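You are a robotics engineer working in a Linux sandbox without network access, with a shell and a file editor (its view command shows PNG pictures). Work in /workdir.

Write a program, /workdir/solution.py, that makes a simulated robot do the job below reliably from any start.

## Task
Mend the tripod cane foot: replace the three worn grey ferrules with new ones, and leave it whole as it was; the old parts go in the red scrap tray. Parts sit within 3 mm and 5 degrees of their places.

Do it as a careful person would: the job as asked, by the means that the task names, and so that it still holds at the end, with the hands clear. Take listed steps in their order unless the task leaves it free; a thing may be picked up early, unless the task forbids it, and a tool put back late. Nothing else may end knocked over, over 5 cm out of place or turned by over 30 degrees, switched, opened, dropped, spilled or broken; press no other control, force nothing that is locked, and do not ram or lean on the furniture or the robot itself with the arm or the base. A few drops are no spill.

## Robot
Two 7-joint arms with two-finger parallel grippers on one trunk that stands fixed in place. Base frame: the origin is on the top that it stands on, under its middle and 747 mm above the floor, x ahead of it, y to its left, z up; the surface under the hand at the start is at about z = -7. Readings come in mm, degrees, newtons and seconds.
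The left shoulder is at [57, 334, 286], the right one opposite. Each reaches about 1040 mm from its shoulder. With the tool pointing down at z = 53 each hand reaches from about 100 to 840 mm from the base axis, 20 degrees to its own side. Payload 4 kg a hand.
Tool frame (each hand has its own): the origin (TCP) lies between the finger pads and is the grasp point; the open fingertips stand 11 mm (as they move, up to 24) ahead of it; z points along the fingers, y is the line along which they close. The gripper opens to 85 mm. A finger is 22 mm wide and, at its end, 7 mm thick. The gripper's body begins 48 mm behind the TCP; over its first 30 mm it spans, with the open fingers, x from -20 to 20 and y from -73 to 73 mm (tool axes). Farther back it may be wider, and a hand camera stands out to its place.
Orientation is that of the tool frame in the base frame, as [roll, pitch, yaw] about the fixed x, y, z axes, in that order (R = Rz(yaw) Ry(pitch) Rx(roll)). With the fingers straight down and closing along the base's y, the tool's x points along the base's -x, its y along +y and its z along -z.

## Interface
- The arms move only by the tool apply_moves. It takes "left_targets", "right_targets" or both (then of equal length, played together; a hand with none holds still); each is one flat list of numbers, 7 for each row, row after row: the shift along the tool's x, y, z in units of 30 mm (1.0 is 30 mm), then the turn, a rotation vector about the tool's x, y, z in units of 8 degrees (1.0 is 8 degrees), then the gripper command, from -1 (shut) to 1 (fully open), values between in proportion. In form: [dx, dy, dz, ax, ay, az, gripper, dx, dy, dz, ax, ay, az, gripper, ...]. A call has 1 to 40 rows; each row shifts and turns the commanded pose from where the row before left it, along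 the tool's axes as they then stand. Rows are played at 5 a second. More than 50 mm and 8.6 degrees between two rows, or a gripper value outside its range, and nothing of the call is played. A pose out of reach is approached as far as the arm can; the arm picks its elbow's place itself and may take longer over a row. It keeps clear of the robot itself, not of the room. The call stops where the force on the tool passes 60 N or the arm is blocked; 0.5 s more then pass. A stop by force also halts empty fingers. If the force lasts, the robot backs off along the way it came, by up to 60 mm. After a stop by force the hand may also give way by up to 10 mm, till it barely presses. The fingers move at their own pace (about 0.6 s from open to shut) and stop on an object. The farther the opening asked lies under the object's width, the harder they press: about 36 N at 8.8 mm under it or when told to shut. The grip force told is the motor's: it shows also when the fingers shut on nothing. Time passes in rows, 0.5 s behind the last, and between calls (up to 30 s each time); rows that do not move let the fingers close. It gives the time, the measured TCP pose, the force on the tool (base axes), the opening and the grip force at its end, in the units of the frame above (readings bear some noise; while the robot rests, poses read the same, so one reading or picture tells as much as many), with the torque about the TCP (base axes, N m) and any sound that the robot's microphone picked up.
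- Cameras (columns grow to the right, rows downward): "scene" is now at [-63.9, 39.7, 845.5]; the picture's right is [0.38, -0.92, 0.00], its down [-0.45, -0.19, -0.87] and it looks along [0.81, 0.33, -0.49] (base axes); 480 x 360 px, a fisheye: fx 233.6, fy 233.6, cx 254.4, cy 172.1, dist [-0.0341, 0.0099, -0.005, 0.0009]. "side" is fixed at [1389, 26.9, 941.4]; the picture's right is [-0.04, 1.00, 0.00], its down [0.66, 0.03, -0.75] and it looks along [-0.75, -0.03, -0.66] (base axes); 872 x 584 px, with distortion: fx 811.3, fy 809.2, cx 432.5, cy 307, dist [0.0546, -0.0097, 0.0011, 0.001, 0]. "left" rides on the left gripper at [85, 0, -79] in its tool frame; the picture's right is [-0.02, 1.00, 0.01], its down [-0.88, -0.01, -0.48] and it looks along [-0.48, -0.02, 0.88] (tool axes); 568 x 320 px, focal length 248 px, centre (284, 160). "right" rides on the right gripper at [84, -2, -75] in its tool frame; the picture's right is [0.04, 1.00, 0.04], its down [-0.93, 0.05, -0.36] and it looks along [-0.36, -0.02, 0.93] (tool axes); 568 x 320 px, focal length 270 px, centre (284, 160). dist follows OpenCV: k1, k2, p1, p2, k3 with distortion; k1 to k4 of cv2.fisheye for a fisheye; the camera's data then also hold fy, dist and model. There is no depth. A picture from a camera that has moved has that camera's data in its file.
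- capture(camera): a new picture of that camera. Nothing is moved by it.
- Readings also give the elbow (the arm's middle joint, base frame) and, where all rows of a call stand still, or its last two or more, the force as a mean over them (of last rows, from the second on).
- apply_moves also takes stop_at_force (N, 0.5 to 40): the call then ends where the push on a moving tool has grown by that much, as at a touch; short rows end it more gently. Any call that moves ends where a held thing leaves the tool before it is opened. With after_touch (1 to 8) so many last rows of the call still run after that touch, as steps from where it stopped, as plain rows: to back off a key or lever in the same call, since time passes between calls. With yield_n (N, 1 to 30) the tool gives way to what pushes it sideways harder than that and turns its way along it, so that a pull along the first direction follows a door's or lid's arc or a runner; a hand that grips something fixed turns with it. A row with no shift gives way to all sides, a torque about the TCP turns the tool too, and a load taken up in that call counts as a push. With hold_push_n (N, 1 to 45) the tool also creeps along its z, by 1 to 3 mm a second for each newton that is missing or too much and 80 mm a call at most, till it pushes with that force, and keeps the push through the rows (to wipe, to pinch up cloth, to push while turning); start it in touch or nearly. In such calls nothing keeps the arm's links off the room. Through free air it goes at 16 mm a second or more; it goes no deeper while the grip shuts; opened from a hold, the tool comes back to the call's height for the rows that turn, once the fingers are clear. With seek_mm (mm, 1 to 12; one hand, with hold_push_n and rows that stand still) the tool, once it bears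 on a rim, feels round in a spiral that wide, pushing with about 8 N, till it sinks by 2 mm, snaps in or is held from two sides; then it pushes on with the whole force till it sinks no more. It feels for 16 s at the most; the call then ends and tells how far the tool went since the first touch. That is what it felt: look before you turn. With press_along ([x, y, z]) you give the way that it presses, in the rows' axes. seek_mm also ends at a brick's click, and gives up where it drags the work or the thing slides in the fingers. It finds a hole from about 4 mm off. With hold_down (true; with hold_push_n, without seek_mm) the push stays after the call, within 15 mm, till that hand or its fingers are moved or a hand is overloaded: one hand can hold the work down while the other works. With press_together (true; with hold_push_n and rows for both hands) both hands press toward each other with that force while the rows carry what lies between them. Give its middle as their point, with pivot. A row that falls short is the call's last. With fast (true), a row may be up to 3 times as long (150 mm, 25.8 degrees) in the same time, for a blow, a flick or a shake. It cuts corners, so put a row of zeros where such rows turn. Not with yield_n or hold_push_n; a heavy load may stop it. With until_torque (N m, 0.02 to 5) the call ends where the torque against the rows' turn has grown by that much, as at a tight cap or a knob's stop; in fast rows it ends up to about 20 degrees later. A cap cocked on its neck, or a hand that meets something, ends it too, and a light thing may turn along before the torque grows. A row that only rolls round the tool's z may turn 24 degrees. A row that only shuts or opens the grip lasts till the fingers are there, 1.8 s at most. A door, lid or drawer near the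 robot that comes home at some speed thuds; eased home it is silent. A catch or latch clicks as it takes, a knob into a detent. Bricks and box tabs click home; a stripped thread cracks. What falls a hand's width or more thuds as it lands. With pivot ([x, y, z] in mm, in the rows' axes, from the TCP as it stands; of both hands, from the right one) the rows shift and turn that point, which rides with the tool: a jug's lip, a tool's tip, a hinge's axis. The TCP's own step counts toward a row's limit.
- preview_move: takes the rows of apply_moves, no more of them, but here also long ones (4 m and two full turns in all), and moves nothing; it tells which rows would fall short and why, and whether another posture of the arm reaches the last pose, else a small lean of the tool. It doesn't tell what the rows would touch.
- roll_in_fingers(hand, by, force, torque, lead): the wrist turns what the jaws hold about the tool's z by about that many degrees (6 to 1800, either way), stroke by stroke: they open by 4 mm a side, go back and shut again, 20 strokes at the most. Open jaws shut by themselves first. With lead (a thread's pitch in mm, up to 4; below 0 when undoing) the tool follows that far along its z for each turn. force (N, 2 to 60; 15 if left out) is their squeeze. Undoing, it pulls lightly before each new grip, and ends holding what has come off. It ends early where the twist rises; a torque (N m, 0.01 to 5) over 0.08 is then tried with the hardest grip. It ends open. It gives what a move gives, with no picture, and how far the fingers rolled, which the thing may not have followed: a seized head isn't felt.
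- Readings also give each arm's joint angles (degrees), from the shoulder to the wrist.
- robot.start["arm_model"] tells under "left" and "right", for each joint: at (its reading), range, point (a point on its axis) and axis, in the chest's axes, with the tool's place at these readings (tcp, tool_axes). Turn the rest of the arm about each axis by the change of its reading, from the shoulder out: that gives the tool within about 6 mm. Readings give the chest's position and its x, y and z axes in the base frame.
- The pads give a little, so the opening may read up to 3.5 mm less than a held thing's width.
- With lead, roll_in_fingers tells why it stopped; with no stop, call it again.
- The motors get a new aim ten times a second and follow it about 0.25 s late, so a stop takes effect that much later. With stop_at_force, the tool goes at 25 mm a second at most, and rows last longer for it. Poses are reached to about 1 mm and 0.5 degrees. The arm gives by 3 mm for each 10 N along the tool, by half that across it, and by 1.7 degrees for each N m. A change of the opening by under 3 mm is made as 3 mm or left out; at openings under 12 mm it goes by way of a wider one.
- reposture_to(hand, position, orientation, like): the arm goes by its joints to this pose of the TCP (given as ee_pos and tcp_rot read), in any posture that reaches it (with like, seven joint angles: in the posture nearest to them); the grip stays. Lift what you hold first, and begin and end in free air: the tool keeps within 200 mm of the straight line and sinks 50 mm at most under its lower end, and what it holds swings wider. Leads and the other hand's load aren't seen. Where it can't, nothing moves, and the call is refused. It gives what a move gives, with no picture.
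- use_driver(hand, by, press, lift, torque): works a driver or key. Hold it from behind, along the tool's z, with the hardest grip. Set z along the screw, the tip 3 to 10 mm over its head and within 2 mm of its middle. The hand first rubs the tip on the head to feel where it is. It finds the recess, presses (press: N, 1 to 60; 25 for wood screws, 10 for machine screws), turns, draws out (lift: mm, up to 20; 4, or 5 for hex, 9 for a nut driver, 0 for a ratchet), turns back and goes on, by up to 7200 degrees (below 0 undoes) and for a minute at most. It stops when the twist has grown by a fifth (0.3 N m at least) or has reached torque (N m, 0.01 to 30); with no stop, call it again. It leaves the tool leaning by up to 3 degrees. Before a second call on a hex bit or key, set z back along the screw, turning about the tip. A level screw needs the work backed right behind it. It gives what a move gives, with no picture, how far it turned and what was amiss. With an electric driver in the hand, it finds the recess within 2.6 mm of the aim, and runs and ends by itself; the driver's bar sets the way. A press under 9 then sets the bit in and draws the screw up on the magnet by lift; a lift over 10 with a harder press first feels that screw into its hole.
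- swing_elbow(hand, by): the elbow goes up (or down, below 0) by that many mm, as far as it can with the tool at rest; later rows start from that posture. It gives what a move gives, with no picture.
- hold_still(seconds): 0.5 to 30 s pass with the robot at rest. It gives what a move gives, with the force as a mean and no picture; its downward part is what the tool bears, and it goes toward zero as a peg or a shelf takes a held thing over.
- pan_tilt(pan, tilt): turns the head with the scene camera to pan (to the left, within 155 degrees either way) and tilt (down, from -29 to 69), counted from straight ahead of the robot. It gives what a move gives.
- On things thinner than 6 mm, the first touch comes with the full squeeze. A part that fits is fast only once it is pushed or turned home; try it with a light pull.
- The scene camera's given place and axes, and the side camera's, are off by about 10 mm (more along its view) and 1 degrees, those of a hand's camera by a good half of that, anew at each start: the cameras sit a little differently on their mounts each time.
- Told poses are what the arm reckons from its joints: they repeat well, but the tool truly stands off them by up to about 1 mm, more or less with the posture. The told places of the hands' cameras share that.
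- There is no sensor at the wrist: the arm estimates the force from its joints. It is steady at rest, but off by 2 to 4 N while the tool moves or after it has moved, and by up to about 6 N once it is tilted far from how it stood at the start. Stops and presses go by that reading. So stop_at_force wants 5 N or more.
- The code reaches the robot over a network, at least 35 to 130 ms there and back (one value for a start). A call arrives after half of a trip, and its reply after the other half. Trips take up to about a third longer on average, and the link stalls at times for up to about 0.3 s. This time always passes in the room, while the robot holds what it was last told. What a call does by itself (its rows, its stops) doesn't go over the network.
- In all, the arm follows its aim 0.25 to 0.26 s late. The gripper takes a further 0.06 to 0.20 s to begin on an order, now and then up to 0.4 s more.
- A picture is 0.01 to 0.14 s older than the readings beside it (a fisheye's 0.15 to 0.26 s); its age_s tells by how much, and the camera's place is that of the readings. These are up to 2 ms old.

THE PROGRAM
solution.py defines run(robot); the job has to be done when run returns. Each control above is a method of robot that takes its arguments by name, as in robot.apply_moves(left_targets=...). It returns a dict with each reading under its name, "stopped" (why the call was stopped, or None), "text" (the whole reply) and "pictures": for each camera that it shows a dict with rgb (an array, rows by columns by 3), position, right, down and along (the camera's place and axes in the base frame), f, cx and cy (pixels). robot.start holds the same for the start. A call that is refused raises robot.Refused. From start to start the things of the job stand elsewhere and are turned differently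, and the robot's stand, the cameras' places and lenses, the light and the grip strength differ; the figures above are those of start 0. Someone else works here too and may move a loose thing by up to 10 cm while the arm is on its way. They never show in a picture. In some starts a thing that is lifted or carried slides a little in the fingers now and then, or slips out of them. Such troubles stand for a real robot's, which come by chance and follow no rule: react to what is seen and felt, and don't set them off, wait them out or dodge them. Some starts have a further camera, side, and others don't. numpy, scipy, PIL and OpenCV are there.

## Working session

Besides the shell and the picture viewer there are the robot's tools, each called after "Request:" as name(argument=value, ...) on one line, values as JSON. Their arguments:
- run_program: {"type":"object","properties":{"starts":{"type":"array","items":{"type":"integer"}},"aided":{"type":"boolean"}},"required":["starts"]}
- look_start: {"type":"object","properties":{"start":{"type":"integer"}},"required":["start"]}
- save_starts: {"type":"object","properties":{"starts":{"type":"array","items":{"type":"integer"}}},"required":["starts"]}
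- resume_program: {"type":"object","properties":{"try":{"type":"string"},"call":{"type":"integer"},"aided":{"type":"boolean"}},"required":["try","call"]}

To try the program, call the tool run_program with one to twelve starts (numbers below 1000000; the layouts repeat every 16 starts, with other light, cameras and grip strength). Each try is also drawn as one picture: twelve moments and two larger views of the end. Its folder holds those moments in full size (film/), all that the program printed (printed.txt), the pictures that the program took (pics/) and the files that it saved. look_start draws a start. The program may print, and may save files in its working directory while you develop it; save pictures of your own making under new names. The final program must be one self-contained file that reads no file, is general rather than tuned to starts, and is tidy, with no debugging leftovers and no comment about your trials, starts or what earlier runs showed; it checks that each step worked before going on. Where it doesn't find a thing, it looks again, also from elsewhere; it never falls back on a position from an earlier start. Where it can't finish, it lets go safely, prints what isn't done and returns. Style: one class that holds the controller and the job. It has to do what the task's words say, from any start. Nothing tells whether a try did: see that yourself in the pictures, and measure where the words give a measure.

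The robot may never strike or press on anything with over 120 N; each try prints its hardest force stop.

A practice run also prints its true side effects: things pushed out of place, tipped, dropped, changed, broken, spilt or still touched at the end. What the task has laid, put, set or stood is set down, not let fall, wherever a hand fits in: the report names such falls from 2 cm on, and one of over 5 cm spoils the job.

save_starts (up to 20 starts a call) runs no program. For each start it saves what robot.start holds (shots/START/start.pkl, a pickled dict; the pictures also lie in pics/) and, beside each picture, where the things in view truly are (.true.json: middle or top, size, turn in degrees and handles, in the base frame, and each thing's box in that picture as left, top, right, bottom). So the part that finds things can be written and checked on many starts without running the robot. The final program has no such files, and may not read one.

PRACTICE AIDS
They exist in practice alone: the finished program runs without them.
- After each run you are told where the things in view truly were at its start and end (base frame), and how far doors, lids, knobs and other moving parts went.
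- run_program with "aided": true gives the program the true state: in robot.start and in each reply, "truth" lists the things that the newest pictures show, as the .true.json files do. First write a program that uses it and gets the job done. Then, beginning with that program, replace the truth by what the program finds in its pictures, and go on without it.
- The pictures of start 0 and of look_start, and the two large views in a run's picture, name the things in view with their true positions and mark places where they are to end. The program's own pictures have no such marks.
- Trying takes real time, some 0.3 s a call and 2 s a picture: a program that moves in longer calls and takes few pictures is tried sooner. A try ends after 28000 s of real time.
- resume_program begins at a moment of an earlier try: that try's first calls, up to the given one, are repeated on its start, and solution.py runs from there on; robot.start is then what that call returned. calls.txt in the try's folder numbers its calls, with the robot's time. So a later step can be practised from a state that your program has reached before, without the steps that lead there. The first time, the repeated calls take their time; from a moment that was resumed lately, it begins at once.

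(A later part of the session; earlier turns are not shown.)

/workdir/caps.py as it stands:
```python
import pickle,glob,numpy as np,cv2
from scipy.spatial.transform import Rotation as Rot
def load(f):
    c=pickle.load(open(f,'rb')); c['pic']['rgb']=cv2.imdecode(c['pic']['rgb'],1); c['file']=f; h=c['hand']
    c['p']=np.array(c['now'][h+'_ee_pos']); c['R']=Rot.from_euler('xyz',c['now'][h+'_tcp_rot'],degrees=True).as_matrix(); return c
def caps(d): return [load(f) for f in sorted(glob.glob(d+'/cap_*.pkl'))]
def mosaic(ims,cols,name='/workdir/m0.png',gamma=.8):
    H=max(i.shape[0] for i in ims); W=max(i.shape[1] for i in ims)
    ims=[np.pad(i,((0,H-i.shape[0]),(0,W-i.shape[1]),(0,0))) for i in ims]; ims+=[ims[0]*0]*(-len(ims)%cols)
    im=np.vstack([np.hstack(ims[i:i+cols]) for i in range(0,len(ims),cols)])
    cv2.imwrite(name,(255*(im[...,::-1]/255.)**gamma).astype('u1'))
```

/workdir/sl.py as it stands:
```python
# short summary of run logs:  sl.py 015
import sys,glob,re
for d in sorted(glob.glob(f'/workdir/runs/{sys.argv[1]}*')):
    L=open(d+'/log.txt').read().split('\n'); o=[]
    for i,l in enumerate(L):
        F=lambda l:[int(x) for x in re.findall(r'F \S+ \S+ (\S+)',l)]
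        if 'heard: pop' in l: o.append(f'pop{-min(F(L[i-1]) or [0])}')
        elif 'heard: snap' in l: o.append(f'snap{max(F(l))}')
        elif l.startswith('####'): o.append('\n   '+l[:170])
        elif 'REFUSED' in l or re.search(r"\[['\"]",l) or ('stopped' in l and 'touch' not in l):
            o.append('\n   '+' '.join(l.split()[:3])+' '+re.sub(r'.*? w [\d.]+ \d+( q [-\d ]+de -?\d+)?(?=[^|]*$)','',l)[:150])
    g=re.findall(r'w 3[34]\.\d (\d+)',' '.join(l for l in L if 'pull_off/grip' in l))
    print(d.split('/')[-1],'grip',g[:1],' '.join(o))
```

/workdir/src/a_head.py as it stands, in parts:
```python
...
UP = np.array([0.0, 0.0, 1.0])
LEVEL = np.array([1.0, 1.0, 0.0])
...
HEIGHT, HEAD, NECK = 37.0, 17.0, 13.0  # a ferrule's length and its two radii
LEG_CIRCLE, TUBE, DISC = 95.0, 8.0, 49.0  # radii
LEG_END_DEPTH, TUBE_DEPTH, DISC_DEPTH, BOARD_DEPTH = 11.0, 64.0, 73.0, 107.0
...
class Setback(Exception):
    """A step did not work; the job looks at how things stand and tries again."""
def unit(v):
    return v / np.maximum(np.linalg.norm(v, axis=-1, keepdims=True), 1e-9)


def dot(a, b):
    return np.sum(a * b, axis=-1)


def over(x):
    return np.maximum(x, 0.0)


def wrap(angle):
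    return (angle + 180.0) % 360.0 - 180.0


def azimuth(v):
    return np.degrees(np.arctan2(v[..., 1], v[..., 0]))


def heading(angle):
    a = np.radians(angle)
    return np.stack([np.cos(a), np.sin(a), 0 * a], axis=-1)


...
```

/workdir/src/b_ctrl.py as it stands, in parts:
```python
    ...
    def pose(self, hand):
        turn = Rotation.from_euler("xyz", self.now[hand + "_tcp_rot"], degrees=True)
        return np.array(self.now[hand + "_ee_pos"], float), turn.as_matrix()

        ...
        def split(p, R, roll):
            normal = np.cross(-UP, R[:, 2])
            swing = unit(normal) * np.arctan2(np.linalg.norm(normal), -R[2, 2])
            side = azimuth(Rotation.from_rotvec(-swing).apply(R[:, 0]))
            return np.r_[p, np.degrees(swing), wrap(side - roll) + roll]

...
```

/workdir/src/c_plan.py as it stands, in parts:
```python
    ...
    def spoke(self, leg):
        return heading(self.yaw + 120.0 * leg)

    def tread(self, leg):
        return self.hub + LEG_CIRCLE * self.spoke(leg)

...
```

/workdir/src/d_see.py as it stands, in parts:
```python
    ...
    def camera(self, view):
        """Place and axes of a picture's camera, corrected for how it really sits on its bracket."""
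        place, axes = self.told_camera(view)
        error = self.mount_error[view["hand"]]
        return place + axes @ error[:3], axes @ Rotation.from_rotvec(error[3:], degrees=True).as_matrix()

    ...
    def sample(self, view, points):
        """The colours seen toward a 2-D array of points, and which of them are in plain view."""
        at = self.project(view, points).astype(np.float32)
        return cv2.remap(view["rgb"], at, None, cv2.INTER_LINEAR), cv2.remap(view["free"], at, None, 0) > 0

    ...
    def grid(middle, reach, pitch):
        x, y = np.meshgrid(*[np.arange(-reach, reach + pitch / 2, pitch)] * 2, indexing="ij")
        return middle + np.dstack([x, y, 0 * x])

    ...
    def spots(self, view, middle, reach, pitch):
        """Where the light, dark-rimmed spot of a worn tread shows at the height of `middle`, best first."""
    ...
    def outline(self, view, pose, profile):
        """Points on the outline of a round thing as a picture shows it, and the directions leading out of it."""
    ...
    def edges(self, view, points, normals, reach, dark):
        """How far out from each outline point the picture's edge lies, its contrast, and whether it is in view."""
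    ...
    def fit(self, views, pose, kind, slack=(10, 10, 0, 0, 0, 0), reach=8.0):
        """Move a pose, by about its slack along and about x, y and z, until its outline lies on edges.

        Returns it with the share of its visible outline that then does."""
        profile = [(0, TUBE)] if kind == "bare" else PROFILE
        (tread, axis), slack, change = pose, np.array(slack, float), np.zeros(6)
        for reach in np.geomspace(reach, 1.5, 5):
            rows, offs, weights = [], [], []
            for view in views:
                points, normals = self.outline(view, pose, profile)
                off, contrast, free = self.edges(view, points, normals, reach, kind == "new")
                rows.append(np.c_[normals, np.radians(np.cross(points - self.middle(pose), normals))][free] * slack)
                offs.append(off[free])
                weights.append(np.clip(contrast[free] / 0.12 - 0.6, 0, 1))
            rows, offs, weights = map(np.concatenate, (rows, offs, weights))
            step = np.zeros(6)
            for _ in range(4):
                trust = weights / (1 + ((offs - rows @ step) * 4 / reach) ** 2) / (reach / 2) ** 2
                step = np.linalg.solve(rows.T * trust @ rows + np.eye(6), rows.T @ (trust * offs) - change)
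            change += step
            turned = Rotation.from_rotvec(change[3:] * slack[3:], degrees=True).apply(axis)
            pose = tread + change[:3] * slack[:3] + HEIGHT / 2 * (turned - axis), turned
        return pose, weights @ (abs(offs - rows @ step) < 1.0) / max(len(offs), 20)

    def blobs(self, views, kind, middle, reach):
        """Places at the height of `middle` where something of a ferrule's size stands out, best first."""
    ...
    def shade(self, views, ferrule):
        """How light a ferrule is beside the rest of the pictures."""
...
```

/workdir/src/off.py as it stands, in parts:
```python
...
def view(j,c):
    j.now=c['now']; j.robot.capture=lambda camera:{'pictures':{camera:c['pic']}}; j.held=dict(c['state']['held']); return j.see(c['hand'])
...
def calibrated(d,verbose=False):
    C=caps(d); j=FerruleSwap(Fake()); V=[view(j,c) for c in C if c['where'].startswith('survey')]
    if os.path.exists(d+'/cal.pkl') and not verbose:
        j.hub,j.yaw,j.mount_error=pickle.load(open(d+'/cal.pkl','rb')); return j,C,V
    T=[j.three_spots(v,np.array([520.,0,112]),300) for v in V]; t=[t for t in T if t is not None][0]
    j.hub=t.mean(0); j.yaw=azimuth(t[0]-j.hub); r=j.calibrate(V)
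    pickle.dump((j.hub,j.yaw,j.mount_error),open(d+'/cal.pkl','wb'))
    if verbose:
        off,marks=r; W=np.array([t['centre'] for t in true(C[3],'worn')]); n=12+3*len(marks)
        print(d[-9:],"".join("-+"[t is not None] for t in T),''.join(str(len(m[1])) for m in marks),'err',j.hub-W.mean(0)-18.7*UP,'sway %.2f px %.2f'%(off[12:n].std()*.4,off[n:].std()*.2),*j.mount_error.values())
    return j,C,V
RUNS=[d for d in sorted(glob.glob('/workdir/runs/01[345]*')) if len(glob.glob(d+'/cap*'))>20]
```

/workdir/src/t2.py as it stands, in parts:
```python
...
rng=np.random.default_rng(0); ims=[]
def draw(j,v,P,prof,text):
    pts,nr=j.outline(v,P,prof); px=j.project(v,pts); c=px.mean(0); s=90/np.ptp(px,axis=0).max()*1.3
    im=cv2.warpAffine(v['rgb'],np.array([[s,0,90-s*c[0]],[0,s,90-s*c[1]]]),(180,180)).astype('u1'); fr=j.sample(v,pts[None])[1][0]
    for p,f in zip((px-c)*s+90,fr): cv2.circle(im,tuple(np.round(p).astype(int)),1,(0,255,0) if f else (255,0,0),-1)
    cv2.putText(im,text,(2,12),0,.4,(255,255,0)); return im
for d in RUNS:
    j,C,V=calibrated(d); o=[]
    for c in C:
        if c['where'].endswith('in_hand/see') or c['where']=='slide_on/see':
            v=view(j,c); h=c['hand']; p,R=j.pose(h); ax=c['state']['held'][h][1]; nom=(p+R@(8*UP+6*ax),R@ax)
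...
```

```bash
cd /workdir; awk '/slide_on/ && !s {s=1} s{print} /press_home\/look\/see/{exit}' runs/015_start1606/log.txt | grep -v -E "travel|park" | sed 's/slide_on\///; s/press_home\//P:/; s/ r [-0-9]* [-0-9]* [-0-9]*//g' | cut -c1-170
```

```text
92 aim_at/see left [('w', 619, -120, 97, 0), ('w', 605, 44, 97, 0)]
93 t155 aim_at/move l p 498.8 138.3 91.9 F -0 -0 -0 w 49.9 0  
94 aim_at/see left [('w', 619, -120, 97, 0), ('w', 605, 44, 97, 0)]
95 t156 aim_at/move l p 499.9 137.1 80.7 F 1 -0 -2 w 49.9 0  
96 t159 aim_at/feel l p 501.8 131.7 47.9 F 1 0 -2 w 49.9 0  
97 t160 aim_at/move l p 501.2 130.2 47.8 F 1 0 -2 w 49.9 0  
98 t162 grip l p 501.1 130.4 48.2 F 0 1 1 w 30.0 5  
99 see left [('w', 619, -120, 97, 0), ('w', 605, 44, 97, 0)]
100 t163 move l p 498.4 140.5 106.5 F 2 1 -0 w 30.0 4  
101 in_hand/see left [('n', 499, 138, 85, 0), ('w', 619, -120, 97, 0), ('w', 605, 44, 97, 0)]
103 see left [('n', 562, 26, 265, 0), ('w', 619, -120, 97, 0), ('w', 605, 44, 97, 0)]
105 see left [('n', 468, 12, 165, 0), ('w', 619, -120, 97, 0), ('w', 605, 44, 97, 0)]
106 t169 move l p 470.3 -48.7 152.5 F 0 2 0 w 30.0 4  
107 in_hand/see left [('n', 470, -51, 131, 0), ('w', 619, -120, 97, 0), ('w', 605, 44, 97, 0)]
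108 t170 move l p 470.0 -47.4 153.0 F -1 1 0 w 30.0 5  
109 in_hand/see left [('n', 470, -50, 132, 0), ('w', 619, -120, 97, 0), ('w', 605, 44, 97, 0)]
110 t171 move l p 470.2 -47.6 147.4 F -1 1 -0 w 30.0 5  
111 t172 feel l p 470.7 -47.0 141.4 F 0 -0 3 w 30.0 5  
112 t174 feel l p 469.8 -47.6 130.4 F -0 0 -1 w 33.6 21  
113 t176 feel l p 469.8 -47.8 120.0 F 3 1 -0 w 33.6 21  
114 t177 let_go/grip l p 469.3 -47.9 119.8 F 1 1 -0 w 50.4 0  
115 t178 let_go/move l p 469.8 -40.9 159.6 F -0 0 -2 w 50.4 0  
121 t192 P:feel r p 586.8 -35.5 67.5 F 0 1 2 w 0.0 73 stopped in row 8 (right hand): touch 
122 t194 P:nudge r p 586.8 -35.5 67.4 F -3 -2 12 w 0.0 72  
124 P:aim_at/see left [('n', 470, -50, 98, 0), ('w', 619, -120, 97, 0), ('w', 605, 43, 97, 0)]
125 t198 P:aim_at/move l p 468.5 -46.0 158.6 F 1 -0 0 w 50.4 0  
126 P:aim_at/see left [('n', 470, -50, 98, 0), ('w', 619, -120, 97, 0), ('w', 605, 43, 97, 0)]
127 t199 P:aim_at/move l p 467.7 -46.5 148.2 F 1 0 -1 w 50.4 0  
128 t202 P:aim_at/feel l p 469.7 -49.4 113.2 F -1 0 -2 w 50.4 0  
129 t203 P:aim_at/move l p 469.9 -49.2 113.6 F -1 0 -2 w 50.4 0  
130 t205 P:grip l p 469.8 -49.2 113.7 F -0 0 -2 w 34.1 83  
131 t206 P:nudge l p 470.0 -49.4 113.6 F -1 2 5 w 34.1 82 | r p 587.7 -35.3 67.5 F -3 -2 17 w 0.0 73  
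132 t207 P:nudge l p 470.3 -49.6 113.9 F -2 4 10 w 34.1 83 | r p 587.7 -35.3 67.5 F -4 -1 20 w 0.0 73  
133 t208 P:nudge l p 470.3 -49.5 113.8 F -3 4 16 w 34.1 83 | r p 587.7 -35.3 67.5 F -3 -0 21 w 0.0 73  
134 t209 P:nudge l p 470.1 -49.5 113.8 F -1 3 21 w 34.1 83 | r p 587.7 -35.3 67.5 F -3 -1 22 w 0.0 73  
135 t210 P:nudge l p 470.1 -49.6 113.7 F -2 4 26 w 34.1 83 | r p 587.6 -35.4 67.5 F -3 -1 24 w 0.0 73  
136 t212 P:nudge l p 470.1 -49.5 113.6 F -3 5 32 w 34.1 82 | r p 587.5 -35.4 67.4 F -1 -1 27 w 0.0 72  
137 t213 P:nudge l p 470.0 -49.5 113.4 F -2 4 36 w 34.1 83 | r p 587.5 -35.4 67.4 F -3 -2 32 w 0.0 73  
138 t214 P:nudge l p 469.7 -49.4 112.5 F -2 4 43 w 34.1 83 | r p 587.5 -35.3 67.5 F -4 -3 35 w 0.0 73  ['heard: snap']
139 t215 P:nudge l p 470.0 -49.5 112.6 F 4 -4 21 w 34.1 83 | r p 587.5 -35.4 67.4 F -1 1 30 w 0.0 73  
140 t216 P:nudge l p 470.1 -49.5 112.6 F 4 -6 4 w 34.1 82 | r p 587.5 -35.4 67.4 F -1 1 28 w 0.0 73  
141 t217 P:nudge l p 470.1 -48.4 112.6 F 3 -4 -0 w 34.1 82 | r p 587.4 -35.3 67.4 F 0 2 25 w 0.0 72  
142 t218 P:nudge l p 470.3 -47.9 113.0 F 2 -2 -1 w 34.1 83 | r p 587.4 -35.3 67.5 F -0 2 26 w 0.0 72  
143 t220 P:unload/nudge l p 470.5 -47.9 113.5 F 1 -1 -1 w 34.1 83 | r p 587.4 -35.3 67.7 F 5 4 13 w 0.0 73  
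144 t221 P:unload/nudge l p 470.7 -48.5 114.3 F 1 -0 -2 w 34.1 82 | r p 586.3 -36.2 67.8 F 3 2 6 w 0.0 72  
145 t223 P:unload/nudge l p 471.0 -48.3 115.2 F 1 -1 -3 w 34.1 83 | r p 585.7 -37.1 68.1 F 2 1 3 w 0.0 73  
146 t225 P:let_go/grip l p 470.6 -47.8 116.0 F -0 -1 -1 w 50.4 0  
147 t226 P:let_go/move l p 468.6 -44.7 156.0 F 0 -0 -0 w 50.4 0  
149 t231 P:move r p 591.5 -44.8 178.4 F 0 0 0 w 0.0 60  
152 P:look/see right [('n', 470, -49, 97, 0), ('w', 618, -120, 97, 0), ('w', 605, 44, 97, 0)]
```

```bash
cd /workdir/src; cat > t1.py <<'E'
from off import *
exec(open('t2.py').read().split('for d in RUNS')[0])
E=[]
for d in RUNS:
    j,C,V=calibrated(d); o=[]
    for c in C:
        if c['where']=='slide_on/see' and c['p'][2]>130:
            v=view(j,c); st=c['state']; leg=st['wears'].index('bare'); T=st['hub']+95*heading(st['yaw']+120*leg); T[2]=j.hub[2]-LEG_END_DEPTH
            P,s=j.fit([v],(T+rng.normal(0,1,3)*LEVEL,UP),'bare',(2,2,0,0,0,0),3.5)
            o.append('(%.1f %.1f) %.2f'%(*(P[0]-T)[:2],s)); ims.append((s,draw(j,v,P,[(0,8)],'%s %.2f'%(d[-4:],s))))
    print(d[-5:],*o)
ims.sort(key=lambda x:x[0]); mosaic([i[1] for i in ims[:14]+ims[20::8][:7]],7,gamma=.8)
E
python3 t1.py
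```

```text
art14 (0.0 0.6) 0.28 (1.2 -0.2) 0.83 (1.5 0.5) 0.85 (-1.1 -1.1) 0.65 (-0.7 0.3) 0.89 (-0.2 0.3) 0.91
art10 (-0.1 1.8) 0.44 (1.5 1.3) 0.89 (0.6 2.0) 0.71 (-0.4 0.3) 0.69 (-0.5 -0.4) 0.87 (0.2 -0.7) 0.79
art12 (1.9 0.7) 0.63 (1.9 -2.2) 0.79
tart4 (2.3 1.7) 0.48 (0.6 1.7) 0.91 (-0.1 0.5) 0.85 (0.5 0.4) 0.93 (-1.2 -1.1) 0.53 (0.6 -0.9) 0.89
tart5 (-0.4 0.4) 0.46 (0.1 -0.7) 0.53 (-0.0 1.0) 0.90 (-0.8 -0.8) 0.48 (1.2 -1.3) 0.54 (-0.9 -1.2) 0.64
tart9 (-1.3 1.9) 0.46 (0.4 -0.5) 0.68 (-0.9 1.7) 0.66 (-0.7 -0.1) 0.87 (-2.1 0.5) 0.58 (-0.3 -0.7) 0.94
t1600 (-1.3 -1.5) 0.31 (0.2 1.2) 0.71
t1602 (2.7 -1.3) 0.69 (0.9 0.1) 0.70 (-2.3 -1.6) 0.50 (-1.3 0.9) 0.87 (0.4 -0.9) 0.53 (-0.5 -1.0) 0.82
t1603 (-0.2 2.0) 0.35 (-1.1 0.4) 0.52 (-1.2 -0.1) 0.40 (-1.5 -1.1) 0.53 (0.6 -1.1) 0.98 (-0.5 1.5) 0.55
t1606 (-1.9 -0.1) 0.33 (2.2 0.6) 0.79 (-0.2 0.4) 0.62 (-1.2 -0.2) 0.84 (-0.3 0.1) 0.48 (-0.5 -0.8) 0.97
t1608 (0.8 1.6) 0.46 (-1.0 0.4) 0.60 (-1.1 0.6) 0.25 (-0.4 -0.8) 0.68 (2.7 1.1) 0.40 (-0.3 -0.7) 0.75
t1611 (2.0 -1.9) 0.67 (1.4 -2.2) 0.77 (-1.8 -0.8) 0.58 (-0.3 0.2) 0.90 (-0.1 1.2) 0.62 (-1.2 -0.4) 0.96
t1612 (2.2 -1.1) 0.62 (1.0 -1.4) 0.85 (-1.5 0.2) 0.42 (-0.3 0.7) 0.82 (-0.2 -0.6) 0.61 (-0.9 -0.2) 0.79
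t1613 (-1.7 1.8) 0.40 (0.3 -2.0) 0.84 (-0.3 0.8) 0.54 (1.3 1.0) 0.40 (-1.8 -0.6) 0.56 (-1.0 -1.7) 0.92
```

View /workdir/m0.png

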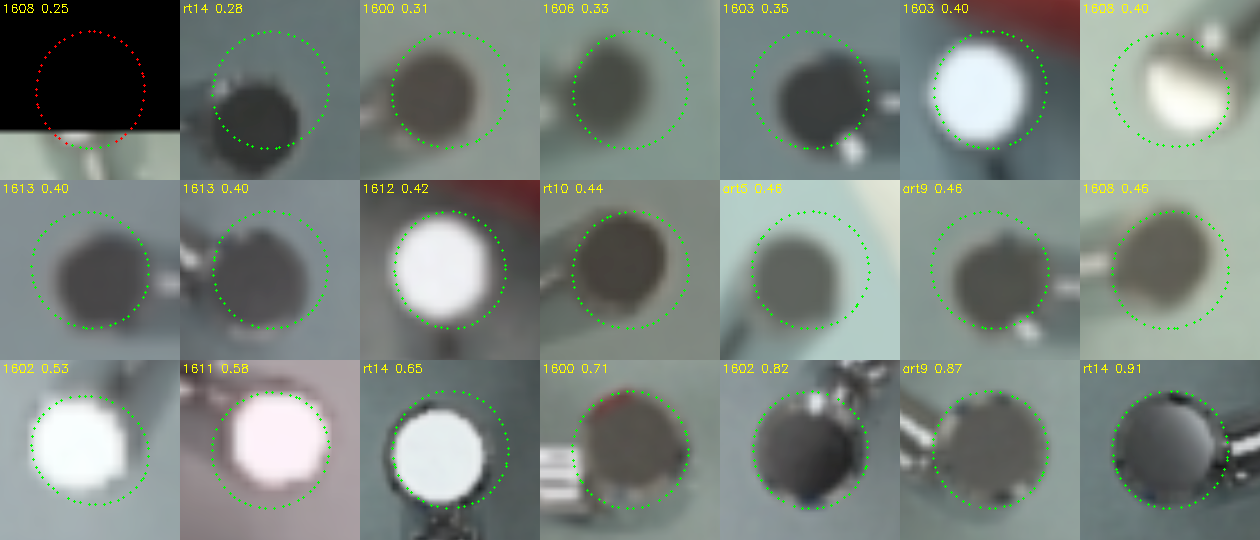

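```bash
cd /workdir/src; sed -i 's/\[(0, TUBE)\] if kind/[(0, LEG_END)] if kind/' d_see.py; sed -i 's/^LEG_CIRCLE, TUBE, DISC = 95.0, 8.0, 49.0/LEG_CIRCLE, TUBE, LEG_END = 95.0, 8.0, 6.3/' a_head.py
cat >> d_see.py <<'E'
    def treads(self, views, kind, middle, reach):
        """The treads of a kind that show at the height of `middle`."""
        if kind == "worn":
            return [spot for view in views for spot in self.spots(view, middle, reach, 0.7)]
        fits = [self.fit(views, (blob + 8 * UP, UP), kind, (10, 10, 1, 0, 0, 0))
                for blob in self.blobs(views, kind, middle - 8 * UP, reach)[:8]]
        return [pose[0] for pose, share in fits if share > 0.55 and self.shade(views, pose) < 0.47]

    def locate_foot(self, views):
        """Take the foot's place from the ferrules that it wears. Returns the kind seen on each leg."""
        marks = [(tread, kind) for kind in ("worn", "new") for tread in self.treads(views, kind, self.hub, LEG_CIRCLE + 120)]
        choices = []
        for (a, _), (b, _) in itertools.permutations(marks, 2):
            turn = wrap(3 * (azimuth(b - a) - 150 - self.yaw)) / 3
            if abs(np.linalg.norm(b - a) - LEG_CIRCLE * 3 ** 0.5) < 4 and abs(turn) < 25:
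                hub = (a + b) / 2 + np.cross(UP, unit(b - a)) * LEG_CIRCLE / 2
                choices.append([(leg, tread, kind) for leg in range(3) for tread, kind in marks
                                if np.linalg.norm(hub + LEG_CIRCLE * heading(self.yaw + turn + 120 * leg) - tread) < 4])
        if not choices:
            raise Setback("the cane foot was not seen")
        legs, treads, kinds = zip(*max(choices, key=len))
        spokes = LEG_CIRCLE * self.spoke(np.array(legs))
        spread = treads - np.mean(treads, axis=0)
        self.yaw += np.degrees(np.arctan2(np.cross(spokes, spread)[:, 2].sum(), dot(spokes, spread).sum()))
        self.hub = self.hub + LEVEL * np.mean(treads - self.tread(np.array(legs)), axis=0)
        return dict(zip(legs, kinds))

E
cat > t1.py <<'E'
from off import *
exec(open('t2.py').read().split('for d in RUNS')[0])
E=[]
for d in RUNS:
    j,C,V=calibrated(d); o=[]
    for c in C:
        if c['where']=='slide_on/see' and c['p'][2]>130:
            v=view(j,c); st=c['state']; leg=st['wears'].index('bare'); T=st['hub']+95*heading(st['yaw']+120*leg); T[2]=j.hub[2]-LEG_END_DEPTH
            if c['p'][2]>225:
                try: k=j.locate_foot([v]); o.append('| %s (%.1f %.1f)'%(''.join(k.get(i,'-')[0] for i in range(3)),*(j.tread(leg)-T)[:2]))
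                except Setback: o.append('| FAIL')
            T=j.tread(leg)-LEG_END_DEPTH*UP
            P,s=j.fit([v],(T+rng.normal(0,1,3)*LEVEL,UP),'bare',(2,2,0,0,0,0),3.0)
            off,con,free=j.edges(v,*j.outline(v,P,[(0,LEG_END)]),1.5,False); r=unit(T-j.camera(v)[0]); E.append(np.r_[np.median(off),(P[0]-T)[:2],r[:2]/r[2]])
            o.append('%.1f,%.1f:%.2f'%(*(P[0]-T)[:2],s))
    print(d[-5:],*o)
E=np.array(E); print(np.median(E,0),E.std(0),(E[:,1:3]*E[:,3:]).sum()/(E[:,3:]**2).sum())
E
python3 t1.py; cd ..; python3 sl.py 01[45] | grep grip | cut -c1-100
```

```text
art14 | FAIL -0.1,-0.0:0.17 0.2,-0.4:0.16 | n-w (-0.4 0.6) 0.3,0.8:1.00 0.1,0.8:1.00 | nn- (1.1 2.0) -0.5,-0.6:0.98 -0.2,-0.4:0.69
art10 | -ww (0.5 -0.5) 0.6,0.9:0.90 0.5,0.6:1.00 | n-w (1.1 -0.8) -0.0,0.9:1.00 -0.0,1.4:1.00 | FAIL 0.7,1.2:0.79 0.4,-0.0:1.00
art12 | -ww (0.4 1.0) 0.9,1.1:0.83 0.4,0.3:0.62
tart4 | -ww (0.1 1.3) 0.2,1.0:1.00 0.7,0.6:0.83 | n-w (0.3 -1.0) 1.6,1.2:0.70 -1.8,0.3:0.65 | nn- (1.1 -0.5) -0.4,-0.4:0.98 1.5,-0.6:0.81
tart5 | -ww (1.5 0.8) 0.2,1.1:0.92 -0.5,1.1:1.00 | n-w (1.7 -0.7) 0.3,1.7:0.76 -0.5,1.3:1.00 | nn- (1.5 0.2) 0.4,0.1:0.62 -0.2,-0.1:1.00
tart9 | FAIL 0.4,0.9:0.92 0.2,0.6:0.68 | FAIL 0.6,0.7:1.00 2.1,1.2:0.75 | nnw (-0.8 -0.5) 1.0,-0.2:0.77 -0.6,-0.4:0.74
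t1600 | FAIL 1.6,0.9:0.96 0.2,1.2:0.66
t1602 | FAIL 0.9,-0.6:0.94 -0.1,-1.3:0.79 | n-w (-1.3 -0.5) 0.1,0.8:1.00 0.4,1.4:0.90 | nn- (2.1 -0.9) 0.0,-0.5:1.00 0.5,0.3:0.92
t1603 | FAIL 1.5,0.3:0.69 0.5,0.3:0.81 | n-w (0.3 -0.1) -0.1,1.0:1.00 0.2,1.1:1.00 | nn- (1.4 -0.1) 0.4,0.3:0.56 -0.3,-0.8:0.90
t1606 | FAIL 1.7,1.2:0.94 1.2,0.8:0.79 | nww (0.3 -0.9) 1.1,-0.1:1.00 1.8,0.4:0.77 | n-w (139.6 -55.9) -1.7,1.9:0.15 -0.5,-0.0:0.00
t1608 | FAIL 1.6,1.3:0.85 0.9,1.1:0.81 | n-w (0.5 0.2) -0.5,-0.2:0.00 0.0,0.7:1.00 | n-w (-0.5 -1.2) 1.1,0.6:0.91 1.4,1.2:0.83
t1611 | FAIL 0.7,0.3:0.77 0.5,0.6:0.65 | FAIL 0.6,1.9:1.00 -0.8,1.0:0.56 | nn- (1.9 0.6) -0.3,-0.4:1.00 0.4,-0.7:0.63
t1612 | -ww (-0.1 -1.7) 0.6,0.7:0.62 2.7,-0.5:0.74 | n-w (-0.2 -0.3) 0.1,0.9:1.00 1.0,0.5:0.71 | nnw (-3.0 1.3) 1.4,-0.6:0.77 1.3,-1.6:0.75
t1613 | -ww (-0.9 -1.0) 1.0,0.9:0.81 0.8,1.0:0.65 | n-w (-2.1 -1.9) 0.4,1.4:1.00 1.7,1.9:0.88 | nn- (0.2 -0.9) -0.3,-0.2:1.00 0.7,-0.3:0.66
[-0.02  0.4   0.61 -0.06  0.07] [0.61 0.79 0.76 0.23 0.2 ] 1.0883229901499982
014_start1 grip [] 
014_start10 grip ['34'] pop34 
014_start12 grip ['37'] pop28 
   151 t236 let_go/grip   ['stops so far: 1'] 
   154 t238 let_go/grip   ['stops so far: 1'] 
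014_start4 grip ['45'] 
014_start5 grip ['85'] pop29 
014_start9 grip ['76'] pop13 
   74 t135 slide_on/grip  stopped in row 2 (right hand): the held thing left the tool; the commanded
015_start1600 grip ['67'] pop18 snap24 pop18 
015_start1601 grip [] 
015_start1602 grip ['29'] 
015_start1603 grip ['75'] pop14 snap34 pop6 snap26 pop10 snap26 
015_start1606 grip ['83'] pop33 snap43 pop39 snap34 pop39 snap33 
015_start1607 grip [] 
015_start1608 grip ['48'] 
015_start1611 grip ['71'] pop15 snap31 pop34 snap38 pop22 snap36 
015_start1612 grip ['36'] pop8 snap16 pop6 snap22 pop8 snap18 
015_start1613 grip ['68'] 
   109 t180 slide_on/grip  stopped in row 2 (right hand): the held thing left the tool  snap23 pop8 
```

```bash
cd /workdir; grep -c heard runs/01[345]*/log.txt | sed 's/runs.//; s/.log.txt//' | tr '\n' ' '; echo; grep -E "pull_off/nudge|press_home/nudge" runs/015_start1602/log.txt | head -34| sed 's/slide_on\///; s/press_home\//P:/; s/ r [-0-9]* [-0-9]* [-0-9]*//g' | cut -c1-170; grep -h -o "heard.*" runs/01[345]*/log.txt | sort | uniq -c
```

```text
013_start14:6 014_start1:0 014_start10:6 014_start12:2 014_start4:6 014_start5:6 014_start9:6 015_start1600:4 015_start1601:0 015_start1602:6 015_start1603:6 015_start1606:6 015_start1607:0 015_start1608:6 015_start1611:6 015_start1612:6 015_start1613:6 
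62 t112 pull_off/nudge l p 398.1 -43.2 107.4 F 2 2 -8 w 34.0 28 | r p 440.6 -40.4 64.0 F -0 1 7 w 16.0 29  
63 t114 pull_off/nudge l p 398.6 -43.4 108.9 F 3 4 -15 w 34.0 28 | r p 440.8 -40.5 65.0 F 0 1 12 w 16.0 29  
64 t115 pull_off/nudge l p 399.3 -43.1 109.6 F 2 3 -22 w 34.0 28 | r p 440.8 -40.1 65.7 F -1 0 19 w 16.0 29  
65 t116 pull_off/nudge l p 398.4 -44.5 125.7 F -2 5 -1 w 34.0 29 | r p 440.5 -40.7 63.2 F -2 -2 26 w 16.0 29  ['heard: pop']
112 t187 P:nudge r p 515.6 -31.0 63.3 F -3 -2 14 w 0.0 19  
121 t199 P:nudge l p 399.3 -45.2 110.0 F -0 1 8 w 33.6 29 | r p 516.2 -30.7 63.0 F -3 -3 18 w 0.0 19  
122 t200 P:nudge l p 399.4 -45.1 109.9 F -1 2 15 w 33.6 29 | r p 516.2 -30.7 63.0 F -3 -2 20 w 0.0 19  
123 t201 P:nudge l p 399.3 -45.2 109.8 F -1 3 20 w 33.6 29 | r p 516.1 -30.7 63.0 F -2 -2 19 w 0.0 19  
124 t203 P:nudge l p 399.3 -45.3 109.8 F -2 5 26 w 33.6 28 | r p 516.1 -30.7 62.9 F -3 -2 23 w 0.0 19  
125 t204 P:nudge l p 399.2 -44.9 108.7 F -1 6 30 w 33.6 29 | r p 516.1 -30.8 62.9 F -3 -2 26 w 0.0 19  ['heard: snap']
126 t205 P:nudge l p 399.3 -44.8 108.7 F 2 -2 6 w 33.6 29 | r p 516.1 -30.8 62.9 F -2 -2 26 w 0.0 19  
127 t206 P:nudge l p 399.3 -44.7 108.7 F 3 -3 1 w 33.6 29 | r p 516.1 -30.7 62.9 F -2 -1 26 w 0.0 19  
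128 t208 P:nudge l p 399.3 -44.6 108.7 F 3 -2 1 w 33.6 28 | r p 516.1 -30.8 62.9 F -0 1 23 w 0.0 19  
129 t209 P:nudge l p 399.3 -44.5 108.9 F 2 -2 1 w 33.6 29 | r p 516.1 -30.7 62.9 F -1 0 25 w 0.0 19  
153 t250 pull_off/nudge l p 522.8 -80.6 62.2 F 0 3 2 w 16.0 29 | r p 545.9 -115.9 108.1 F 1 -1 -6 w 34.0 28  
154 t252 pull_off/nudge l p 522.7 -80.3 63.2 F -1 4 8 w 16.0 28 | r p 545.6 -115.2 109.3 F 1 -0 -13 w 34.0 28  
155 t253 pull_off/nudge l p 522.8 -80.1 63.5 F -2 6 14 w 16.0 29 | r p 545.7 -114.9 109.8 F 0 0 -21 w 34.0 29  
156 t254 pull_off/nudge l p 522.8 -79.8 60.8 F -2 8 20 w 16.0 29 | r p 547.4 -114.9 125.6 F 0 -2 -1 w 34.0 29  ['heard: pop']
208 t329 P:nudge l p 473.8 -18.0 62.8 F -2 3 15 w 0.0 19  
218 t343 P:nudge l p 473.9 -18.1 62.8 F -1 3 18 w 0.0 19 | r p 546.4 -115.2 109.6 F -1 0 6 w 33.6 29  
219 t344 P:nudge l p 473.9 -18.1 62.7 F -1 2 19 w 0.0 19 | r p 546.6 -114.9 109.5 F -1 -0 11 w 33.6 29  
220 t345 P:nudge l p 473.9 -18.1 62.7 F -1 2 19 w 0.0 19 | r p 546.7 -114.9 109.4 F -2 -0 18 w 33.6 29  
221 t346 P:nudge l p 473.8 -18.0 62.7 F 1 1 20 w 0.0 19 | r p 546.5 -115.3 108.7 F -4 -2 21 w 33.6 29  ['heard: snap']
222 t348 P:nudge l p 473.8 -18.0 62.7 F 0 2 24 w 0.0 19 | r p 546.5 -115.3 108.7 F 1 2 5 w 33.6 28  
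223 t349 P:nudge l p 473.8 -18.1 62.7 F -0 2 26 w 0.0 19 | r p 546.3 -115.5 108.7 F 2 2 1 w 33.6 29  
224 t350 P:nudge l p 473.8 -18.1 62.7 F 0 1 26 w 0.0 19 | r p 546.1 -115.7 108.7 F 0 2 -0 w 33.6 29  
225 t352 P:nudge l p 473.7 -18.0 62.9 F 2 0 25 w 0.0 19 | r p 545.7 -115.1 110.0 F -1 2 -4 w 33.6 28  
249 t393 pull_off/nudge l p 531.7 49.0 107.8 F -0 0 -8 w 34.0 29 | r p 515.4 10.4 61.3 F 0 -1 3 w 16.0 29  
250 t394 pull_off/nudge l p 532.6 49.4 109.3 F 0 4 -17 w 34.0 28 | r p 516.5 11.3 62.2 F 0 -2 12 w 16.0 29  
251 t396 pull_off/nudge l p 534.2 48.3 122.7 F -1 4 -0 w 34.0 29 | r p 516.8 10.0 60.3 F 1 -0 14 w 16.0 28  ['heard: pop']
299 t465 P:nudge r p 487.6 -59.8 63.1 F -2 -1 15 w 0.0 19  
311 t482 P:nudge l p 537.3 48.3 109.2 F 2 2 5 w 34.0 28 | r p 487.7 -59.7 63.0 F -3 -0 20 w 0.0 19  
312 t484 P:nudge l p 537.5 48.1 109.3 F 2 3 12 w 34.0 28 | r p 487.7 -59.7 63.0 F -2 -0 22 w 0.0 19  
313 t485 P:nudge l p 537.4 48.0 109.2 F 2 2 16 w 34.0 30 | r p 487.7 -59.7 63.0 F -2 -0 21 w 0.0 19  
     39 heard: pop']
     38 heard: snap']
      1 heard: thud']
```

```bash
cd /workdir/src; cat > t3.py <<'E'
from off import *
ims=[]
for d,k in ((0,0),(1,2),(5,1),(9,2),(11,1),(12,2)):
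    j,C,V=calibrated(RUNS[d]); c=[c for c in C if c['where']=='slide_on/see' and c['p'][2]>225][k]; v=view(j,c)
    im=v['rgb'].copy(); im[v['free']==0]=im[v['free']==0]*.5+[60,0,0]; ims.append(im.astype('u1')[:,84:484])
mosaic(ims,3)
E
python3 t3.py
```

```text
(no output)
```

View /workdir/m0.png

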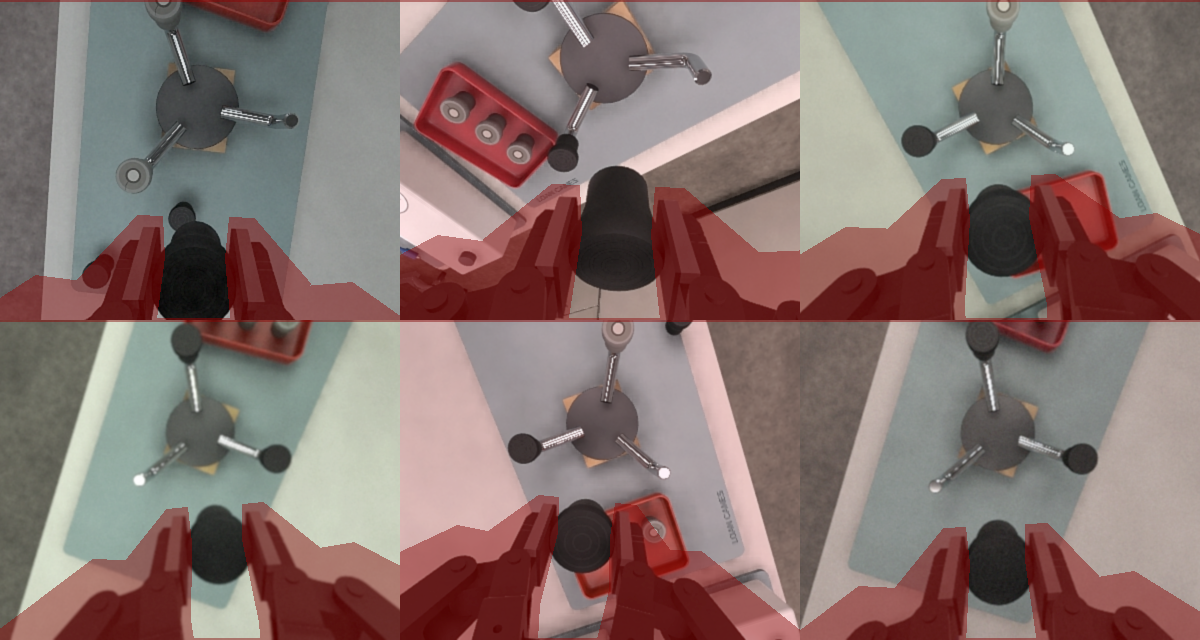

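```bash
cd /workdir/src; cat > t3.py <<'E'
from off import *
for d in RUNS:
    j,C,V=calibrated(d); o=[]
    for leg in range(3):
        P,s=j.fit(V,(j.tread(leg),UP),'worn',(2,2,0,0,0,0),2.5); e=P[0]-j.tread(leg)
        one=np.array([np.r_[f[0][0]-P[0],f[1]] for f in [j.fit([v],(j.tread(leg),UP),'worn',(2,2,0,0,0,0),2.5) for v in V if j.sample(v,j.grid(P[0],20,10))[1].all()]])
        o.append('%.1f %.1f %.2f [sd %.2f min %.2f]'%(e@j.spoke(0),e@heading(j.yaw+90),s,one[:,:2].std(),one[:,3].min()))
    P,s=j.fit(V,(j.hub-DISC_DEPTH*UP,UP),'disc',(2,2,2,0,0,0),3);e=P[0]-j.hub
    off,con,free=j.edges(V[4],*j.outline(V[4],P,[(0,49)]),2,False)
    print(d[-5:],*o,'disc %.1f %.1f %.1f %.2f r%.1f'%(e@j.spoke(0),e@heading(j.yaw+90),e[2],s,np.median(off)))
E
sed -i 's/profile = \[(0, LEG_END)\] if kind == "bare" else PROFILE/profile = {"bare": [(0, LEG_END)], "disc": [(0, DISC)]}.get(kind, PROFILE)/' d_see.py;  sed -i 's/^LEG_CIRCLE, TUBE, LEG_END = 95.0, 8.0, 6.3/LEG_CIRCLE, DISC, TUBE, LEG_END = 95.0, 49.0, 8.0, 6.3/' a_head.py; python3 t3.py
```

```text
art14 -0.7 -1.4 0.75 [sd 0.68 min 0.60] -0.2 -1.6 0.73 [sd 0.73 min 0.60] -0.5 -0.8 0.76 [sd 0.68 min 0.73] disc -0.9 -1.5 -71.3 0.66 r-0.3
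art10 -0.9 -0.9 0.77 [sd 0.64 min 0.78] 0.1 -1.4 0.77 [sd 0.49 min 0.74] -0.4 -0.7 0.78 [sd 0.58 min 0.78] disc -0.4 -1.2 -72.0 0.65 r0.1
art12 -0.9 -1.2 0.69 [sd 0.88 min 0.56] -0.3 -1.4 0.77 [sd 0.67 min 0.77] -0.4 -0.6 0.57 [sd 0.72 min 0.44] disc -0.6 -0.9 -72.1 0.57 r-0.5
tart4 -0.5 -1.5 0.75 [sd 0.77 min 0.62] -0.6 -1.2 0.77 [sd 0.49 min 0.70] -0.6 -0.4 0.72 [sd 0.56 min 0.73] disc -0.3 -1.4 -71.5 0.65 r-0.0
tart5 -0.4 -1.3 0.74 [sd 0.88 min 0.53] -0.5 -1.4 0.80 [sd 0.42 min 0.63] 0.1 -0.8 0.74 [sd 0.68 min 0.65] disc -0.7 -1.4 -72.2 0.65 r-0.2
tart9 -0.8 -1.3 0.64 [sd 0.68 min 0.40] -0.4 -1.2 0.68 [sd 0.61 min 0.67] -0.5 -0.4 0.61 [sd 0.68 min 0.54] disc -0.7 -1.4 -71.6 0.59 r-0.5
t1600 -0.3 -1.3 0.75 [sd 0.55 min 0.64] -0.0 -1.3 0.83 [sd 0.49 min 0.75] -0.1 -0.8 0.83 [sd 0.44 min 0.65] disc -0.2 -0.9 -71.7 0.61 r-0.0
t1602 -0.6 -1.5 0.76 [sd 0.50 min 0.67] -0.4 -1.4 0.74 [sd 0.53 min 0.65] 0.1 -1.3 0.73 [sd 0.79 min 0.61] disc -0.5 -1.1 -71.4 0.69 r-0.2
t1603 -0.4 -1.4 0.62 [sd 0.83 min 0.48] -0.4 -1.4 0.76 [sd 0.67 min 0.68] -0.4 -0.8 0.67 [sd 0.74 min 0.54] disc -0.8 -1.3 -71.9 0.64 r-0.2
t1606 -0.7 -1.4 0.67 [sd 0.85 min 0.42] -0.1 -1.4 0.78 [sd 0.65 min 0.53] 0.1 -0.5 0.67 [sd 0.61 min 0.54] disc -0.7 -1.4 -71.9 0.60 r-0.0
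t1608 -0.8 -1.3 0.63 [sd 0.73 min 0.41] -0.2 -1.7 0.72 [sd 0.71 min 0.70] 0.1 -1.0 0.75 [sd 0.70 min 0.63] disc -0.6 -1.2 -71.6 0.66 r-0.5
t1611 -0.3 -1.4 0.75 [sd 0.63 min 0.60] -0.6 -1.5 0.75 [sd 0.51 min 0.67] -0.0 -0.7 0.80 [sd 0.47 min 0.67] disc -0.3 -1.0 -71.6 0.63 r-0.0
t1612 -0.5 -1.4 0.68 [sd 0.79 min 0.42] -0.4 -1.2 0.78 [sd 0.48 min 0.79] -0.2 -0.7 0.69 [sd 0.67 min 0.60] disc -0.7 -1.4 -71.1 0.62 r-1.0
t1613 -0.7 -1.4 0.74 [sd 0.51 min 0.52] -0.1 -1.5 0.76 [sd 0.49 min 0.69] -0.1 -1.0 0.77 [sd 0.60 min 0.67] disc -0.6 -1.3 -71.4 0.61 r-0.7
```

```bash
cd /workdir/src; python3 - <<'E'
s=open('d_see.py').read()
s=s.replace('''            return [spot for view in views for spot in self.spots(view, middle, reach, 0.7)]
''','''            spots = [(view, spot + self.spot_offset) for view in views for spot in self.spots(view, middle, reach, 0.7)]
            return [spot for view, spot in spots if self.fit([view], (spot, UP), kind, (1, 1, 0, 0, 0, 0), 2)[1] > 0.35]
''')
s+='''    def leg_end(self, view, leg):
        """Where the round, chamfered end of a bare leg shows, and how clearly."""
        ground = self.grid(self.tread(leg) - LEG_END_DEPTH * UP, 13, 0.25)
        colours, free = self.sample(view, ground)
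        slope = np.stack([ndimage.gaussian_filter(np.log(colours + 10), (2, 2, 0), order) for order in ((1, 0, 0), (0, 1, 0))], -1)
        score = np.zeros((33, 33))
        for out in heading(np.arange(0, 360, 7.5))[:, :2]:
            edge = free * np.tanh(over(np.linalg.norm(slope @ out, axis=2) - np.linalg.norm(slope @ [out[1], -out[0]], axis=2)) / self.k)
            for radius, weight in ((LEG_END, 1), (TUBE, self.w)):
                i, j = np.round(out * radius * 4).astype(int) + 36
                score += weight * edge[i:i + 33, j:j + 33] / 48
        return ground[36:-36, 36:-36].reshape(-1, 3)[np.argmax(score)], score.max()

'''
open('d_see.py','w').write(s)
s=open('off.py').read()
s=s.replace("'rb')); return j,C,V","""'rb'))
        j.spot_offset=np.mean([j.fit(V,(j.tread(l),UP),'worn',(2,2,0,0,0,0),2.5)[0][0]-j.tread(l) for l in range(3)],0); j.hub=j.hub+j.spot_offset; return j,C,V""")
open('off.py','w').write(s)
E
cat > t1.py <<'E'
from off import *
import copy
cases=[]
for d in RUNS:
    j,C,V=calibrated(d); ok=False
    for c in C:
        if c['where']=='slide_on/see' and c['p'][2]>130:
            v=view(j,c); st=c['state']; leg=st['wears'].index('bare'); T=st['hub']+95*heading(st['yaw']+120*leg)
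            if c['p'][2]>225:
                old=j.hub,j.yaw
                try: k=j.locate_foot([v]); ok=np.linalg.norm((j.tread(leg)-T)[:2])<5; assert leg not in k
                except Setback: ok=False
                if not ok: j.hub,j.yaw=old
            if ok: cases.append((copy.copy(j),v,leg,c['p'][2]>225,T))
e=np.array([(j.tread(l)-T)[:2] for j,v,l,far,T in cases if far]); print(len(e),e.mean(0),e.std(0))
for k,w in ((.02,0),(.02,.5),(.05,0),(.05,.5),(.05,1),(.15,.5)):
    for F in (1,0):
        o=[];neg=[]
        for j,v,l,far,T in cases:
            if far==F:
                j.k,j.w=k,w; p,s=j.leg_end(v,l); o.append(np.r_[(p-j.tread(l))[:2],s])
                for a in range(0,360,120): jj=copy.copy(j); jj.hub=j.hub+11*heading(a); neg.append(jj.leg_end(v,l)[1])
        o=np.array(o); print(k,w,F,o.mean(0),o.std(0),np.sort(np.linalg.norm(o[:,:2],axis=1))[-4:],np.sort(o[:,2])[:3],np.sort(neg)[-3:])
E
python3 t1.py
```

```text
26 [0.75 0.47] [0.94 0.96]
0.02 0 1 [-0.43  0.22  0.9 ] [0.68 0.79 0.19] [1.25 1.35 2.61 3.95] [0.13 0.52 0.71] [0.66 0.66 0.74]
0.02 0 0 [-0.1  -0.13  0.89] [0.67 0.72 0.12] [1.27 1.58 1.77 2.3 ] [0.56 0.67 0.69] [0.61 0.63 0.65]
0.02 0.5 1 [-0.24  0.25  1.23] [0.75 0.78 0.28] [1.25 1.25 1.41 3.95] [0.18 0.73 1.  ] [0.89 0.89 0.96]
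0.02 0.5 0 [-0.15 -0.02  1.25] [0.56 0.49 0.14] [1.12 1.12 1.12 1.27] [0.75 1.05 1.06] [0.71 0.73 0.75]
0.05 0 1 [-0.26  0.12  0.79] [0.58 0.6  0.21] [1.03 1.27 2.14 2.46] [0.08 0.51 0.52] [0.44 0.47 0.48]
0.05 0 0 [ 0.   -0.12  0.78] [0.7  0.59 0.18] [1.46 1.46 1.52 1.77] [0.37 0.47 0.5 ] [0.43 0.44 0.44]
0.05 0.5 1 [-0.27  0.14  1.02] [0.74 0.77 0.28] [1.25 1.35 1.35 3.95] [0.1  0.69 0.72] [0.59 0.59 0.6 ]
0.05 0.5 0 [-0.12 -0.12  1.02] [0.52 0.48 0.2 ] [1.03 1.06 1.12 1.27] [0.45 0.71 0.73] [0.52 0.53 0.57]
0.05 1 1 [-0.08  0.1   1.28] [1.07 0.94 0.36] [1.58 1.68 1.82 5.15] [0.13 0.85 0.87] [0.71 0.74 0.76]
0.05 1 0 [-0.26 -0.1   1.3 ] [0.46 0.51 0.23] [1.   1.03 1.03 1.12] [0.61 0.99 0.99] [0.67 0.7  0.72]
0.15 0.5 1 [-0.16  0.05  0.57] [0.57 0.43 0.21] [1.12 1.25 1.35 1.35] [0.05 0.3  0.32] [0.25 0.26 0.28]
0.15 0.5 0 [-0.15 -0.12  0.6 ] [0.56 0.51 0.23] [1.06 1.06 1.35 1.52] [0.18 0.29 0.31] [0.31 0.36 0.37]
```

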